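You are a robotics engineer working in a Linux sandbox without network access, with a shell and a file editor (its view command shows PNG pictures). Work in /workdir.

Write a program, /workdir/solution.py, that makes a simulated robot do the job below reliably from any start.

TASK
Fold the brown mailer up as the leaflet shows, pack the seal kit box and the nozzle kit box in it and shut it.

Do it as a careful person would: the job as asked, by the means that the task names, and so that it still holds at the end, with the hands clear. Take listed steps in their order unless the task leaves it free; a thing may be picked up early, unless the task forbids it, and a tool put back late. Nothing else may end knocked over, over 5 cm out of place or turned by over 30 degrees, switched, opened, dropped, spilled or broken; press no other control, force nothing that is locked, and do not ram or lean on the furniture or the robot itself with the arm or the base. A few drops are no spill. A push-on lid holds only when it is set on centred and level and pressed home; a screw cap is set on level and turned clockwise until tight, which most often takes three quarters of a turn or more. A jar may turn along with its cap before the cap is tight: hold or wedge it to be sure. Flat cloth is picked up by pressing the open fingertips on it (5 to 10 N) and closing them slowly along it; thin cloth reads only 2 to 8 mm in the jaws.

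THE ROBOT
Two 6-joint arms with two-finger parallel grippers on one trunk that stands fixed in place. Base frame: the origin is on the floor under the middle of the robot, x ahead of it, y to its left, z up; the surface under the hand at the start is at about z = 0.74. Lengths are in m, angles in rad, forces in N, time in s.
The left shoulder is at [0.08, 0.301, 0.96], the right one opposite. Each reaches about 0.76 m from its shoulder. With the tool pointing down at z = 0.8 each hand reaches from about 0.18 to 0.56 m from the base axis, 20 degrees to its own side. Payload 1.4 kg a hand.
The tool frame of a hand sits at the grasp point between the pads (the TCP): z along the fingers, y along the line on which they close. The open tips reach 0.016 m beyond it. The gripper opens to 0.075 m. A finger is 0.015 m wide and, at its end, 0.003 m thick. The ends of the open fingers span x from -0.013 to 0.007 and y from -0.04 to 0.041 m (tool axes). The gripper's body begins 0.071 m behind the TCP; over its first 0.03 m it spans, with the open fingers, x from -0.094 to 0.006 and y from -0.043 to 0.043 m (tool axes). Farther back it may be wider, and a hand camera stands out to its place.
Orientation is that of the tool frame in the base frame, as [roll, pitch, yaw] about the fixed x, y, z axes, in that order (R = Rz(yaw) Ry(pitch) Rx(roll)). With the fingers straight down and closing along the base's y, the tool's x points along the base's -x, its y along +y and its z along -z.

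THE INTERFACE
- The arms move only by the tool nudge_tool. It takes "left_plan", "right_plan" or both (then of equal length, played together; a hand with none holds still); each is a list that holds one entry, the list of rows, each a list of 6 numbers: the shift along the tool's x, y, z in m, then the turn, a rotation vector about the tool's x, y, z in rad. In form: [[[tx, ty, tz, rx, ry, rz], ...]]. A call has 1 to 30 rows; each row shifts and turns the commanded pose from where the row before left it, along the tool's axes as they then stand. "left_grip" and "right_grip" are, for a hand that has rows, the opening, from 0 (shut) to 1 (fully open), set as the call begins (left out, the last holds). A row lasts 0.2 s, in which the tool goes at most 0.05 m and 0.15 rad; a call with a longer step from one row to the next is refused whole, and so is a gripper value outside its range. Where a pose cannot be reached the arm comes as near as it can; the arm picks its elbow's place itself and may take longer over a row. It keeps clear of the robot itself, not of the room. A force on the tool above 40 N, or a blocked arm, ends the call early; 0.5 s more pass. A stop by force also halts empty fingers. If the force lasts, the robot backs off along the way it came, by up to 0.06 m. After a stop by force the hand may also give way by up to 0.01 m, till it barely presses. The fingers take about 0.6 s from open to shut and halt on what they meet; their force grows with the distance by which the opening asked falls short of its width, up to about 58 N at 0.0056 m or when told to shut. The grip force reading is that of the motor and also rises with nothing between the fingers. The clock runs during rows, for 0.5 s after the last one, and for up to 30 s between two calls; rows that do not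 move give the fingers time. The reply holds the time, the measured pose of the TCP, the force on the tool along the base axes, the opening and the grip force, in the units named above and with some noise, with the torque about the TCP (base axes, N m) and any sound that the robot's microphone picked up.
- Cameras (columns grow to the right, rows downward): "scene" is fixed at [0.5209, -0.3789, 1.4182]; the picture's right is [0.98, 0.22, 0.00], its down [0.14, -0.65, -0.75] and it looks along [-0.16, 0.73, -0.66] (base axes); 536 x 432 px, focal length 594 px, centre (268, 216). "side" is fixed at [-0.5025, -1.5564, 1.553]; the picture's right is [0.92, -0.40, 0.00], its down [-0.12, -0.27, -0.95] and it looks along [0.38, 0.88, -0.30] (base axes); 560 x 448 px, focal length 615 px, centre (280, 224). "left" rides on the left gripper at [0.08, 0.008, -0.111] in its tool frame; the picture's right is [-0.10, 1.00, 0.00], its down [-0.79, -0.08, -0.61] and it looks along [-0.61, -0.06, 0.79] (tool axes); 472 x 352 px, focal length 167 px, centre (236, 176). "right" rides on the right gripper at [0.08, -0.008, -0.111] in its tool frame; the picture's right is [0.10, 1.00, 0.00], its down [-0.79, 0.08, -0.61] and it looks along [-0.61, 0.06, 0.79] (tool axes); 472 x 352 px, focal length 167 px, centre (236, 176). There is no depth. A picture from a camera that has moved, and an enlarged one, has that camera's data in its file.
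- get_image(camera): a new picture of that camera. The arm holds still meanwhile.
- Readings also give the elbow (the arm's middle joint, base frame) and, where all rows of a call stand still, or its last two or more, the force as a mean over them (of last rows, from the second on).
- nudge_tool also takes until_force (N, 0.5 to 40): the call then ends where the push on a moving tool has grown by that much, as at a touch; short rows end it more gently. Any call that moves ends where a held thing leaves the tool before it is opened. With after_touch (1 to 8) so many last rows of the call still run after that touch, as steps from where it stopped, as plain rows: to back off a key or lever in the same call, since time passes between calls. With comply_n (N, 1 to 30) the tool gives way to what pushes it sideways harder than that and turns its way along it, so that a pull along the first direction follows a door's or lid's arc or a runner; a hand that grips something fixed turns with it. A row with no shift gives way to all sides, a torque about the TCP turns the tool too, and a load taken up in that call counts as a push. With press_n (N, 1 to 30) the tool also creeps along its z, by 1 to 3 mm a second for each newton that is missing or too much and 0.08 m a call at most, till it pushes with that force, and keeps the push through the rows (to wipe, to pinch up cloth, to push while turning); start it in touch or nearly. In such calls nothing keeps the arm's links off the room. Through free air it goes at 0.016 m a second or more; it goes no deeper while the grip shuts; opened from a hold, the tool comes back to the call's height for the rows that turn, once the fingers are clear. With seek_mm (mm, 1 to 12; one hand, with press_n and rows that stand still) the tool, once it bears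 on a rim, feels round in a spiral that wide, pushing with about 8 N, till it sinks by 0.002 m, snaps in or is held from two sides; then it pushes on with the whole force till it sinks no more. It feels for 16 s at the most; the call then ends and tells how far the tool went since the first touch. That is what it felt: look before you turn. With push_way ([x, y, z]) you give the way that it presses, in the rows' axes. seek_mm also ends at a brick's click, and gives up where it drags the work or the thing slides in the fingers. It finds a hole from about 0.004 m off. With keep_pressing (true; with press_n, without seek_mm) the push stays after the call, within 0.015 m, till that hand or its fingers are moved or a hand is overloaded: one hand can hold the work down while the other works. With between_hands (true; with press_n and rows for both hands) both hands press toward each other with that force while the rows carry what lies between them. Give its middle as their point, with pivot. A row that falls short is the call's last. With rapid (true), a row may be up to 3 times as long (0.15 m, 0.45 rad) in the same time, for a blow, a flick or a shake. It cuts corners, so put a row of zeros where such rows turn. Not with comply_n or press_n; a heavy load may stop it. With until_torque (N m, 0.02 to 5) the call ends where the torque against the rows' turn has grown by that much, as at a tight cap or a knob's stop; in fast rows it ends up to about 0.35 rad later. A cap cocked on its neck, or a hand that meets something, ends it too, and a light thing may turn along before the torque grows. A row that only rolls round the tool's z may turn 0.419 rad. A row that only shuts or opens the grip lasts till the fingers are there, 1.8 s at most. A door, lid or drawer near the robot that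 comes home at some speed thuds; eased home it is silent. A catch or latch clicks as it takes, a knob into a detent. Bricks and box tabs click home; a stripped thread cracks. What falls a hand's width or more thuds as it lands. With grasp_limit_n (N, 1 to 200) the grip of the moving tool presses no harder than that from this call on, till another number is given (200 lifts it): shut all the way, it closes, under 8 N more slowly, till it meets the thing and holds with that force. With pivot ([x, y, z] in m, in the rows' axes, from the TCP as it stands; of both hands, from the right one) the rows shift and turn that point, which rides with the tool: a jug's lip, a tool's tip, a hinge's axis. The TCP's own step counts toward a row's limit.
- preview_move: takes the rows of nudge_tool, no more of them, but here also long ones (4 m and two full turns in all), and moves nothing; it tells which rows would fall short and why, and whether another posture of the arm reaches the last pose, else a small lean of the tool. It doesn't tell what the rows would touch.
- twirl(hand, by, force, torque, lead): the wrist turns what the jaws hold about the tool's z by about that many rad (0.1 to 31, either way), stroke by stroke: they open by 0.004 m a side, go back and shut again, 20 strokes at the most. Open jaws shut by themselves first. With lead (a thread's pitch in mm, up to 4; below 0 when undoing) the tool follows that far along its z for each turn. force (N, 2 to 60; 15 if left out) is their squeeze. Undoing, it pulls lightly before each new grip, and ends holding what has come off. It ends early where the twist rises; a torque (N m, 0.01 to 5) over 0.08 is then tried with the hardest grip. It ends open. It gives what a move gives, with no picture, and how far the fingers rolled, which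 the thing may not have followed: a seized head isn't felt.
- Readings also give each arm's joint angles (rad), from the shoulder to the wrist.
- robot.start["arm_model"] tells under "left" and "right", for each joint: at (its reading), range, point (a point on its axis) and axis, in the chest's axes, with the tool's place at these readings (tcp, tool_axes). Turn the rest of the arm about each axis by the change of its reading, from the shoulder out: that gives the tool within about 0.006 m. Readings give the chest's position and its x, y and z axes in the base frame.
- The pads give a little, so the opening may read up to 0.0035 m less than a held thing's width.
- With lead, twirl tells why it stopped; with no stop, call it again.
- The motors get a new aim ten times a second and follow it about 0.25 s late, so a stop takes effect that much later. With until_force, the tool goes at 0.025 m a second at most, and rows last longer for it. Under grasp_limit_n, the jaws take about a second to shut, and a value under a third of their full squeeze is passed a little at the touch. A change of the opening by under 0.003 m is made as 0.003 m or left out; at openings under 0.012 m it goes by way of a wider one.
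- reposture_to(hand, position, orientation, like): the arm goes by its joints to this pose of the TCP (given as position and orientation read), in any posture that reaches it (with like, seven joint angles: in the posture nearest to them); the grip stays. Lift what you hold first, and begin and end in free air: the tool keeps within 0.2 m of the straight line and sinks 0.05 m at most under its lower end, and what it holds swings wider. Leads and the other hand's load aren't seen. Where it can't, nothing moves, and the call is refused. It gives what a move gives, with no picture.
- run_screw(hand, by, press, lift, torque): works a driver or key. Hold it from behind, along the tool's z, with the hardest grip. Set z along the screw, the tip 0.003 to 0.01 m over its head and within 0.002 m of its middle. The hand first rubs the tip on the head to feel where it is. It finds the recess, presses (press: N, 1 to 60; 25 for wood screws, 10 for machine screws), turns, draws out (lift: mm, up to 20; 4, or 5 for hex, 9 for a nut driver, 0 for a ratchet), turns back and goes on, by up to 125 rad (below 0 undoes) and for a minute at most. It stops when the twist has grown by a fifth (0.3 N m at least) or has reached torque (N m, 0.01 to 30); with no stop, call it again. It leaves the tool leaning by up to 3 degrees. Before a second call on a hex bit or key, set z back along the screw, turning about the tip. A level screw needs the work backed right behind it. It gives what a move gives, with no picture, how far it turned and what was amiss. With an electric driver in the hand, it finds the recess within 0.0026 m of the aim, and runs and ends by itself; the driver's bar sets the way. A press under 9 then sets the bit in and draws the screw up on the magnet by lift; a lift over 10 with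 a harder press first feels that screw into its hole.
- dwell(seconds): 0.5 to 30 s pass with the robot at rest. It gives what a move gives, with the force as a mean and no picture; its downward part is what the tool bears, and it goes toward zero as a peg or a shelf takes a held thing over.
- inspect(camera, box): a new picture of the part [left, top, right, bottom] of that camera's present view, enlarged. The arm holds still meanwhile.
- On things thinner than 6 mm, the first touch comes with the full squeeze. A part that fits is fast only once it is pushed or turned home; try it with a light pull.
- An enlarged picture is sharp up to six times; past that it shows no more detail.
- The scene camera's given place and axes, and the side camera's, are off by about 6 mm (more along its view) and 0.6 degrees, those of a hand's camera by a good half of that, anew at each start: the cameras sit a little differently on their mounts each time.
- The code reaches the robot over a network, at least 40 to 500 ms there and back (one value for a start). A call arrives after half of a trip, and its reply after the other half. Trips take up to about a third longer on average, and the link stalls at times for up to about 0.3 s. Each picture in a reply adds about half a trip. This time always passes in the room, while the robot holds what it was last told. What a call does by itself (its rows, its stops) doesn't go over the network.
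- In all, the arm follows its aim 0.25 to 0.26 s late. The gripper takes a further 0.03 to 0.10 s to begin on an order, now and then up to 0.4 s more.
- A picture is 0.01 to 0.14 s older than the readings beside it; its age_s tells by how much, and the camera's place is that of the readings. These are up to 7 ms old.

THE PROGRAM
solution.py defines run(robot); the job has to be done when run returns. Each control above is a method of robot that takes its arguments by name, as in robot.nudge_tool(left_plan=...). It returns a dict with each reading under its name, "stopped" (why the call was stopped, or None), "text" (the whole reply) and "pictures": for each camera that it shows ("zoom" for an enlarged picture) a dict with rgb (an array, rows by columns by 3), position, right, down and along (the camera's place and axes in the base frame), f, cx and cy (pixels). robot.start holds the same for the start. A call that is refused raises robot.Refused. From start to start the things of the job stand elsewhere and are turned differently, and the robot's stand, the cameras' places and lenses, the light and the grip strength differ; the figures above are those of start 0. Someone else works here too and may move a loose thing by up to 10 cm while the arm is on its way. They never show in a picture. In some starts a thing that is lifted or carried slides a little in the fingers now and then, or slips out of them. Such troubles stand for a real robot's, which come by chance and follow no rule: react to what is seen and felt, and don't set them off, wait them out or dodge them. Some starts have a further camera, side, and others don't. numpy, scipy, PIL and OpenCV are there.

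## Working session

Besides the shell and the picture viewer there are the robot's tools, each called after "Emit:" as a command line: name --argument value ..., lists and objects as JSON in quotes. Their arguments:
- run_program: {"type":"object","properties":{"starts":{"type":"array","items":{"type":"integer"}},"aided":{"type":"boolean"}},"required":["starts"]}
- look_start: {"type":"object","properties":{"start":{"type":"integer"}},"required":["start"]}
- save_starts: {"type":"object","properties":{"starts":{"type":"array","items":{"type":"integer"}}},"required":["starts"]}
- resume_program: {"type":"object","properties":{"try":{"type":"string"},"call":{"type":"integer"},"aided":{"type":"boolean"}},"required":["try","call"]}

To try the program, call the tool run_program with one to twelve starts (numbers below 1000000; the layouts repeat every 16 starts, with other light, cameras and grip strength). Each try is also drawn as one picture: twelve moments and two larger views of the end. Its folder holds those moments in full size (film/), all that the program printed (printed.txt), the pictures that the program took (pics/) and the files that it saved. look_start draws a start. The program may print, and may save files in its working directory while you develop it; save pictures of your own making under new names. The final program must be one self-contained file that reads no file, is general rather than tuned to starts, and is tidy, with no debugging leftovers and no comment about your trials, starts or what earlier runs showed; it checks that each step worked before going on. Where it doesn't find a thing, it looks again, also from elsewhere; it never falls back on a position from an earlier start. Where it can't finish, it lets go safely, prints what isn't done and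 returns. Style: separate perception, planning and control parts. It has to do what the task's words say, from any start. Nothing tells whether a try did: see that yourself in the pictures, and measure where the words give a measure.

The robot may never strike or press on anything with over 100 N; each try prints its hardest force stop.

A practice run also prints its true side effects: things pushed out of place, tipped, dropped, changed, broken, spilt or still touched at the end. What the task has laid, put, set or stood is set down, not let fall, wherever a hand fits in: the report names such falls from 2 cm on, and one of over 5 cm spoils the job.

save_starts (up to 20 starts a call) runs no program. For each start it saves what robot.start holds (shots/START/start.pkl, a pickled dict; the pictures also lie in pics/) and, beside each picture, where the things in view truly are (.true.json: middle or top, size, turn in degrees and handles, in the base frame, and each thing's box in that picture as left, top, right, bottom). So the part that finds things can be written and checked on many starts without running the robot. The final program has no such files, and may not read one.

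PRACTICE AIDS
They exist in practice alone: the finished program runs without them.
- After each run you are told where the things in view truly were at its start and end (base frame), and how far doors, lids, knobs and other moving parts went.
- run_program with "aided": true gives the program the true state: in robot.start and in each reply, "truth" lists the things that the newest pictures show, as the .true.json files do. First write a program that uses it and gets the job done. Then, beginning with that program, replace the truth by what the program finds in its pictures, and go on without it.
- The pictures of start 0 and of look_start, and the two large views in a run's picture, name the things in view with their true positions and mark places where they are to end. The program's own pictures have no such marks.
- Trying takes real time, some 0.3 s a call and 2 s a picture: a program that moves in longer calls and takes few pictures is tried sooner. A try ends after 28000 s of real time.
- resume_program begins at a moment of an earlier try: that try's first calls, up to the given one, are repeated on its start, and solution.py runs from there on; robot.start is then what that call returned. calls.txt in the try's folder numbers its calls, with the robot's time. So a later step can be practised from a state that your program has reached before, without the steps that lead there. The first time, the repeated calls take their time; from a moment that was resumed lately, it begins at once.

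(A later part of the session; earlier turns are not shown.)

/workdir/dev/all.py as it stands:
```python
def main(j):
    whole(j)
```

View /workdir/runs/105_start126/film.png

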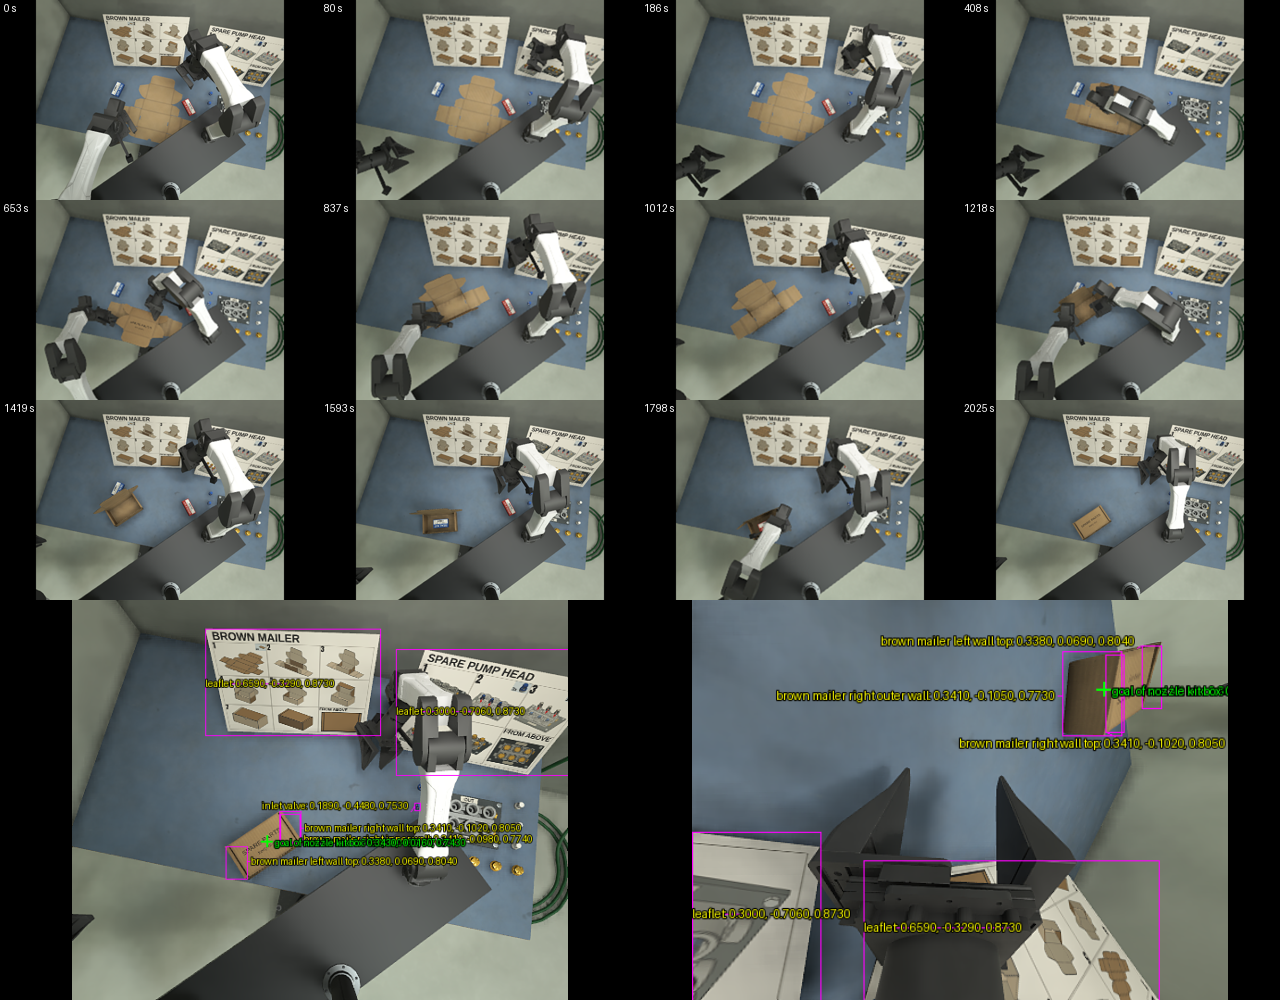

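```bash
cd /workdir; wc -l p/*.py dev/harness.py dev/all.py; cat p/i_hands.py
```

```text
   176 p/a_base.py
   130 p/b_arm.py
    93 p/c_mailer.py
    64 p/d_calib.py
   472 p/e_see.py
   487 p/f_plan.py
   829 p/g_strokes.py
   231 p/h_control.py
   366 p/i_hands.py
   297 p/j_job.py
   144 dev/harness.py
     2 dev/all.py
  3291 total
class Hands:
    """Makes the strokes that have been planned. Each begins with the hand at its first station."""
    SETTING_TIME = 10       # a crease that is held bent for so long springs back less
    SURE = .88              # the agreement with the pictures from which on a fit is trusted

    def __init__(self, arms, eyes, scene):
        self.arms, self.eyes, self.scene = arms, eyes, scene
        self.lookouts = {}

    def router(self, hand, avoid=None):
        other = self.arms.points(OTHER[hand])
        return Router(hand, FULL_OPENING, self.scene, [np.vstack(both) for both in zip(other, avoid)] if avoid else other)

    def park(self, hand, avoid=None, slope=Step.SLOPE):
        """Takes a hand out of the way, to where its camera sees the mailer. `avoid` is where the other arm is to go."""
        arms, router = self.arms, self.router(hand, avoid)
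        place, tool = self.lookouts.get((hand, slope), (None, None))
        if place is None or carry_length(place, self.scene.mailer) > 45 or router.clearance(solve(hand, tool[None]))[0] < 20:
            tool = lookout(hand, arms.models[hand].mount, router, self.scene.points(), place_of(self.eyes.scene_camera), slope)
            self.lookouts[hand, slope] = self.scene.mailer, tool
        if max(apart(arms.last[hand].tool, tool)) > 3:
            arms.travel(hand, tool, arms.opening(hand), self.scene)

    def park_both(self, slope=Step.SLOPE):
        """Parks both hands as far as it can. The one may have to wait for the other."""
        for hand in sorted(HANDS, key=lambda hand: -self.arms.tool(hand)[2, 3]) * 2:
            with suppress(Trouble):
                self.park(hand, slope=slope)

    def clear_for(self, hand, strokes):
        """Parks the other hand clear of a stroke, and of the card as the stroke moves it."""
        card = apply(self.scene.mailer, np.vstack([card_points(state)[::12] for state in strokes.states]))
        on_hand, *others = (points[::3] for points in swept_points(strokes, hand, self.scene.mailer))
        self.park(OTHER[hand], (np.vstack([on_hand, card]), *others))

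    def approach(self, hand, strokes):
        self.arms.travel(hand, self.scene.mailer @ strokes.tools[0, 0], strokes.openings[0, 0], self.scene)

    @staticmethod
    def poised(hold, tool):
        """Where a holding hand comes from and goes back to."""
        return pose(10 * Z) @ tool if "at" in hold.notes else tool @ pose(-40 * Z)

    def approach_hold(self, hand, hold):
        self.arms.travel(hand, self.poised(hold, self.scene.mailer @ hold.tools[0, 0]), hold.openings[0, 0], self.scene)

    def hold(self, hand, hold):
        """Presses the card down with the fingertips, or takes it by a wall."""
        arms, tool = self.arms, self.scene.mailer @ hold.tools[0, 0]
        if "at" in hold.notes:
            arms.move({hand: [Way(tool, at=hold.notes["at"][0]), Way(tool, -hold.press * Z, hold.notes["at"][0])]}, step=5)
        else:
            arms.move({hand: [Way(tool)]})
            self.pinch(hand, "the wall")
            arms.move({hand: [Way(tool, -hold.press * Z)]})

    def release(self, hand, hold):
        arms, tool = self.arms, self.scene.mailer @ hold.tools[0, 0]
        arms.move({hand: [Way(tool)]}, rest=1)
        if "at" not in hold.notes:
            arms.grip(hand, hold.openings[0, 0])
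        arms.move({hand: [Way(self.poised(hold, tool))]})

    def pinch(self, hand, what, force=40):
        self.arms.grip(hand, 0, force, rest=5)
        if self.arms.opening(hand) < .8:
            raise Trouble(f"{what} is not in the {hand} hand")

    def let_go(self):
        """Stops pressing and holding, and draws each hand that is near the card back and up."""
        arms = self.arms
        for hand in HANDS:
            with suppress(Trouble):
                arms.move({hand: [Way(arms.tool(hand))]}, rest=3)
            if arms.grips[hand] < arms.opening(hand) - .8:
                with suppress(Trouble):
                    arms.grip(hand, min(arms.opening(hand) + 18, FULL_OPENING))
        for hand in sorted(HANDS, key=lambda hand: -arms.tool(hand)[2, 3]):
            tools = arms.tool(hand) @ pose(np.outer(range(0, 71, 10), -Z))
            tools = np.concatenate([tools, pose(np.outer(np.arange(0, TABLE_Z + 140 - tools[-1, 2, 3], 10), Z)) @ tools[-1]])
            q = solve(hand, tools)
            gaps = np.minimum(arm_gap(arm_parts(hand, q, FULL_OPENING), arms.points(OTHER[hand])), 1000 * (joint_margin(q) - .04))
            count = np.argmin(np.r_[gaps >= min(gaps[0], 10) - 3, False])
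            if np.linalg.norm(self.scene.points() - place_of(tools[0]), axis=1).min() < 80:
                with suppress(Trouble):
                    arms.move({hand: [Way(tool) for tool in tools[:count]]}, step=11)

    def roll(self, roll, choice, squeeze=9):
        arms, mailer, hand, notes, press = self.arms, self.scene.mailer, choice.hand, choice.notes, roll.PRESS

        def way(lean, opening, height=0.0, force=press, pull=0.0):
            tool, pin = roll.tool(notes, lean, opening, height)
            return Way(mailer @ tool, -force * Z - pull * mailer[:3, :3] @ PANELS[roll.flap].out, pin)

        arms.move({hand: [way(-3.5, FULL_OPENING, 12, 0)]})
        for _ in range(6):
            flat = roll.rest < 8
            leans = (-3.5, 0, 3, 6, 10, 18, 26, 34) if flat else np.linspace(0, notes["lean"], 7)
            arms.move({hand: [way(leans[0], FULL_OPENING, force=0), way(leans[0], FULL_OPENING)]}, step=5)
            ways = [way(lean, roll.opening(lean, roll.carried(lean)) - 3, pull=3) for lean in leans]
            arms.move({hand: ways[:1]}, rest=5, openings={hand: roll.length - 15 if flat else 0}, grasp_limit_n=squeeze)
            w0 = arms.opening(hand)  #D
            arms.move({hand: ways[1:]}, swing=2.5 if flat else 4.5, rest=1)
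            self.note(f'rest {roll.rest:.0f} w0 {w0:.1f} w {arms.opening(hand):.1f}')  #D
            bend = roll.carried(leans[-1]) if arms.opening(hand) > roll.length - 12.5 or not flat else 0
            if bend - leans[-1] > 40:
                arms.move({hand: [way(notes["lean"], BOARD, force=.7 * press)]}, step=10, rest=2, grasp_limit_n=2 * squeeze)
                bend = roll.END if arms.opening(hand) < 20 else bend
            if bend >= roll.END:
                arms.wait(self.SETTING_TIME)
            arms.move({hand: [way(leans[-1] * .9, FULL_OPENING, 0, press / 2)]}, step=15, rest=1, openings={hand: FULL_OPENING},
                      grasp_limit_n=200)
            arms.move({hand: [way(leans[-1] * .6, FULL_OPENING, 0, 4), way(leans[-1] * .3, FULL_OPENING, 6, 0)]})
            if bend >= roll.END:
                return
            if not bend:
                break
            roll = roll.raised(max(roll.rest, .85 * sprung_back(bend)))
        raise Trouble(f"the {roll.flap} flap did not come up")

    def hoist(self, hoist, choice):
        arms, mailer, hand, notes = self.arms, self.scene.mailer, choice.hand, choice.notes
        ways = [Way(mailer @ hoist.tool(notes, station), mailer[:3, :3] @ hoist.force(station), (TUCK_END - TUCK_Y - hoist.DEPTH) * Z)
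                for station in hoist.stations(notes["lean"])]
        arms.move({hand: ways[:1]})
        self.pinch(hand, "the tuck flap", 200)
        arms.move({hand: ways[1:hoist.FARTHEST + 1]}, step=10, swing=5, rest=2)
        self.note('farthest')  #D
        arms.wait(self.SETTING_TIME)
        arms.move({hand: ways[hoist.FARTHEST + 1:]}, step=10, swing=5, rest=1)
        self.leave(choice)

    def leave(self, choice):
        """Opens the hand and takes it to the last station."""
        self.arms.grip(choice.hand, choice.stroke.openings[0, -1])
        self.arms.move({choice.hand: [Way(self.scene.mailer @ choice.stroke.tools[0, -1])]})

    def sweep(self, sweep, choice):
        arms, mailer, hand, notes = self.arms, self.scene.mailer, choice.hand, choice.notes

        def way(angle, gap=0.0):
            return Way(mailer @ sweep.tool(notes, angle, gap), mailer[:3, :3] @ sweep.force(notes, angle))

        arms.move({hand: [way(angle) for angle in np.linspace(sweep.angles[sweep.flap], sweep.END + sweep.BEYOND, 13)]}, step=5)
        if sweep.PRESS:
            down = unit(mailer[:3, :3] @ sweep.normal(sweep.END) - 3 * Z)
            arms.move({hand: [Way(way(sweep.END + 8).tool, sweep.PRESS * down)]}, rest=4)
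            arms.move({hand: [Way(way(sweep.END).tool, .6 * sweep.PRESS * down)]})
        arms.wait(self.SETTING_TIME)
        self.note('held')  #D
        back = np.linspace(sweep.END, sprung_back(sweep.END), 4)
        arms.move({hand: [Way(way(angle).tool) for angle in back] + [Way(way(back[-1], 8).tool)]}, step=5)

    def lead(self, lead, choice):
        arms, hand, (_, grip, *way, upright, _) = self.arms, choice.hand, self.scene.mailer @ choice.stroke.tools[0]
        arms.move({hand: [Way(grip)]})
        self.pinch(hand, "the front wall", 200)
        for part in np.array_split(way, 2):
            arms.move({hand: [Way(tool) for tool in part]}, step=10, swing=4, rest=3)
            self.note('part')  #D
        arms.move({hand: [Way(upright, -3 * Z)]}, swing=4, rest=4, grasp_limit_n=8)      # a wall that has slid in the fingers slides back
        self.note('eased')  #D
        arms.move({hand: [Way(upright)]})
        self.leave(choice)
        self.scene.mailer = self.scene.mailer @ lead.places[-1]

    def stand(self, _, choice):
        arms, hand, (_, grip, half, upright, _) = self.arms, choice.hand, self.scene.mailer @ choice.stroke.tools[0]
        arms.move({hand: [Way(grip)]})
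        self.pinch(hand, "the ear")
        arms.move({hand: [Way(tool, -4 * Z) for tool in (grip, half, upright)]}, swing=4, rest=5)
        self.note('upright')  #D
        arms.move({hand: [Way(upright)]})
        self.leave(choice)

    def wrap(self, wrap, choice):
        arms, mailer, hand, notes = self.arms, self.scene.mailer, choice.hand, choice.notes
        lead, other = np.zeros(3), OTHER[hand]
        arms.move({hand: [Way(mailer @ choice.stroke.tools[0, 1])]})
        for station in wrap.stations():
            tool, opening = wrap.tool(notes, station)
            arms.move({hand: [Way(mailer @ pose(lead) @ tool, mailer[:3, :3] @ wrap.force(station))]}, step=9, rest=int(station[1] > 100),
                      openings={hand: opening}, grasp_limit_n=200)
            if opening > 0:
                lead = np.clip(lead + (0, .4, .6) * place_of(tool - inverse(mailer) @ arms.tool(hand)), -25, 25)
            if station[1] in (55, 120, 160): self.note(f'{station[1]} lead {lead[1:]}')  #D
        arms.grip(hand, 0, 25)
        self.note('pinched')  #D
        self.scene.angles.update(wrap.state(wrap.stations()[-1]))
        for _ in range(3):
            if not arms.clicks:
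                self.pinch_again(hand, mailer @ pose(wrap.HIGHER * Z) @ tool)
            if not arms.clicks:
                self.release(other, choice.hold)
                self.park(other)
                self.lock(wrap, hand)
                self.approach_hold(other, choice.hold)
                self.hold(other, choice.hold)
        arms.move({hand: [Way(arms.tool(hand))]}, rest=3, openings={hand: 38}, grasp_limit_n=200)
        self.note('opened')  #D
        arms.move({hand: [Way(arms.last[hand].tool @ pose(-85 * Z))]})
        self.note('left')  #D

    def pinch_again(self, hand, tool):
        """Eases the grip on a side wall, creeps to this pose and takes the wall anew."""
        arms, aim = self.arms, tool
        arms.move({hand: [Way(arms.tool(hand))]}, rest=2, openings={hand: 16}, grasp_limit_n=200)
        for _ in range(3):
            arms.move({hand: [Way(aim)]}, rest=1)
            aim = pose(.8 * place_of(tool - arms.tool(hand))) @ aim
        arms.grip(hand, 0, 18, rest=6)
        self.note('again')  #D

    def lock(self, wrap, hand):
        """Rolls the hand that pinches a side wall inward against its own grip, until the tab clicks into its slot."""
        arms, mailer = self.arms, self.scene.mailer
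        pinch = arms.tool(hand)
        for angle, moment in ((0, 0), (3, 800), (7, 1300), (11, 1500), (15, 1600), (19, 1700)):
            if not arms.clicks:
                twist = -SIDES[wrap.side] * moment * mailer[:3, 1]
                arms.move({hand: [Way(mailer @ wrap.rolled(inverse(mailer) @ pinch, angle), -15 * Z, moment=twist)]}, swing=2, rest=2)
                self.note(f'rolled {angle} clicks {arms.clicks} roll {np.degrees(to_rotvec(inverse(mailer)@arms.tool(hand)@inverse(pinch)@mailer))}')  #D
        arms.move({hand: [Way(pinch, -8 * Z), Way(pinch)]}, swing=4, rest=1)
        self.note('unrolled')  #D

    def press(self, step, choice):
        arms, hand, at, (above, *way) = self.arms, choice.hand, choice.notes["at"], self.scene.mailer @ choice.stroke.tools[0]
        arms.move({hand: [Way(tool, at=at) for tool in way] + [Way(way[-1], -step.PRESS * Z, at)]}, step=5, rest=2)
        self.note('pressed')  #D
        arms.wait(step.SECONDS)
        arms.move({hand: [Way(way[-1]), Way(above)]})

    def slide(self, choice, offset=0 * Z, force=8):
        """Presses the fingertips down at the second station and draws along what they press on. Gives the shift."""
        arms, hand, at, (_, *way, _) = self.arms, choice.hand, choice.notes["at"], pose(offset) @ self.scene.mailer @ choice.stroke.tools[0]
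        arms.move({hand: [Way(pose(10 * Z) @ way[0], at=at), Way(way[0], at=at), Way(way[0], -force * Z, at)]}, step=5, rest=2)
        self.note('pressed')  #D
        for tool in way[1:]:
            arms.move({hand: [Way(tool, force * (.4 * unit(place_of(way[-1] - way[0])) - Z), at)]}, step=6)
            self.note('dragged')  #D
            if (tool - arms.tool(hand))[2, 3] > 15:
                break
        arms.move({hand: [Way(tool), Way(pose(25 * Z) @ tool)]})
        return pose(place_of(tool - way[0]))

    def drag(self, drag, choice):
        drag.kit.place = self.slide(choice, place_of(drag.kit.place) - choice.notes["kit"], 4 if choice.notes["out"].any() else 6) @ drag.kit.place

    def shove(self, _, choice):
        self.scene.mailer = self.slide(choice) @ self.scene.mailer

    def watch(self, hand, guesses):
        """Sees how the lid and the tuck flap stand while a hand is at them. Tells how well the pictures agree with that."""
        scene = self.scene
        views = [self.eyes.view(name, apply(scene.mailer, card_points(guesses[0]))) for name in ("scene", OTHER[hand])]
        fit = follow_lid(views, scene.mailer, guesses)
        agreement = fit.agreement if fit.count > 100 else min(fit.agreement, .8)
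        self.watched(views, guesses, fit)  #D
        scene.mailer = fit.mailer if agreement > self.SURE else scene.mailer
        scene.angles = scene.angles | {name: (fit.angles if agreement > self.SURE else guesses[0])[name] for name in ("lid", "tuck")}
        return agreement

    def curl(self, tuck, choice, station, lead):
        """Goes to a station and puts right what the pictures show of the flap, or else the readings of the hand.

        `lead` is kept up to date with how far the hand has to aim off, and how much it has to shut further.
        Tells whether the flap has come along.
        """
        arms, scene, hand = self.arms, self.scene, choice.hand
        (tool, opening, at), state, wedged = tuck.tool(choice.notes, station), tuck.state(station), station.gap <= 0
        for _ in range(3):
            mailer = scene.mailer
            arms.move({hand: [Way(mailer @ pose(lead[:3]) @ tool, mailer[:3, :3] @ (0, station.back, -station.down), at)]},
                      step=7, swing=5, rest=1, openings={hand: opening - lead[3] * wedged}, grasp_limit_n=200)
            lag, short = apply(tool, at) - apply(inverse(mailer) @ arms.tool(hand), at), 0
            if station.tuck > 100 and station.lid < 40:
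                agreement = self.watch(hand, [state, state | {"lid": station.lid + 25, "tuck": 60}, state | {"tuck": 15}])
                short = max(min(station.tuck, 116) - scene.angles["tuck"], 0)
                if agreement < .5 or short > 22 or carry_length(mailer, scene.mailer) > 20:
                    self.note('lost')  #D
                    return False
                if agreement > self.SURE and not wedged:
                    lag = 1.75 * (tuck.spot(state) - tuck.spot(state | {"lid": scene.angles["lid"], "tuck": station.tuck - short}))
            self.note(f'{station.lid:.0f},{station.tuck:.0f} lag {lag[1:]} lead {lead[1:]}')  #D
            lead += (*.4 * lag - place_of(inverse(mailer) @ scene.mailer), .5 * short * wedged)
            lead[:] = np.clip(lead, (0, -15, -15, 0), (0, 20, 20, 12))
            if short < (5 if station.tuck > 110 else 12):
                return True
        return short < 9

    def tuck(self, tuck, choice):
        arms, scene, hand, lead = self.arms, self.scene, choice.hand, np.zeros(4)
        for station in tuck.stations():
            tool, _, at = tuck.tool(choice.notes, station)
            if not self.curl(tuck, choice, station, lead):
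                break
        else:
            arms.move({hand: [Way(scene.mailer @ tool, -12 * Z, at)]})
            arms.wait(self.SETTING_TIME)
        arms.move({hand: [Way(scene.mailer @ tool)]}, rest=2, openings={hand: 70})
        arms.move({hand: [Way(pose(70 * Z) @ scene.mailer @ tool)]})
        self.note(f'risen {apart(arms.aim[hand], arms.read(hand))}')  #D
        state = tuck.state(station)
        sprung = [state | {"lid": share * station.lid, "tuck": bend} for share, bend in ((.6, 5), (.6, 30), (.5, 60))]
        if self.watch(hand, [state] + sprung) > self.SURE and not tuck.done(scene) or station.lid < 90:
            raise Trouble("the tuck flap has not gone in")

    def pack(self, pack, choice, check):
        arms, hand, kit, scene = self.arms, choice.hand, pack.kit, self.scene
        grasp, (over, placed) = kit.place @ choice.notes["grasp"], scene.mailer @ choice.stroke.tools[0, 2:4]

        def held():
            return abs(arms.opening(hand) - kit.size[1]) < 6

        def carry(tool):
            arms.travel(hand, tool, kit.size[1], scene.without(kit), (Solid([kit.corners], 8, 2, 30), inverse(choice.notes["grasp"])))
            if not held():
                raise Trouble(f"the {kit.name} has slipped out of the hand")

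        def set_down(tool, opening):
            arms.move({hand: [Way(pose(20 * Z) @ tool), Way(tool, -2 * Z)]}, step=6, rest=2)
            self.note('placed')  #D
            if (arms.tool(hand) - tool)[2, 3] > 17:
                raise Trouble(f"the {kit.name} has met something on its way down")
            arms.move({hand: [Way(tool)]}, rest=3, openings={hand: opening})
            kit.place = tool @ inverse(choice.notes["grasp"])

        arms.move({hand: [Way(pose(25 * Z) @ grasp), Way(grasp)]}, rest=1)
        arms.grip(hand, 0, 20, rest=6)
        self.note('grasped')  #D
        if not held():
            raise Trouble(f"the {kit.name} is not in the hand")
        try:
            arms.move({hand: [Way(pose(30 * Z) @ grasp)]}, rest=3)
            carry(over)
            self.note('over')  #D
            check(hand)
            set_down(placed, choice.stroke.openings[0, 4])
        except Trouble:
            if held():
                carry(pose(30 * Z) @ grasp)
                set_down(grasp, FULL_OPENING)
            raise
        arms.move({hand: [Way(pose(20 * Z) @ placed), Way(over)]})

    def make(self, step, choice, check):
        """Makes a step. `check` is given the first hand to arrive, just before it touches anything."""
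        hand, other, self.arms.clicks = choice.hand, OTHER[choice.hand], 0
        strokes = {Roll: self.roll, Hoist: self.hoist, Sweep: self.sweep, Shove: self.shove, Lead: self.lead, Stand: self.stand, Wrap: self.wrap,
                   Seat: self.press, Shut: self.press, Drag: self.drag, Pack: partial(self.pack, check=check), Tuck: self.tuck}
        if choice.hold:
            self.clear_for(other, choice.hold)
            self.approach_hold(other, choice.hold)
            check(other)
            self.hold(other, choice.hold)
            self.approach(hand, choice.stroke)
        else:
            self.clear_for(hand, choice.stroke)
            self.approach(hand, choice.stroke)
            check(hand, getattr(step, "kit", None))
        next(stroke for kind, stroke in strokes.items() if isinstance(step, kind))(step, choice)
        if choice.hold:
            self.release(other, choice.hold)
        self.scene.angles.update(step.outcome())
```

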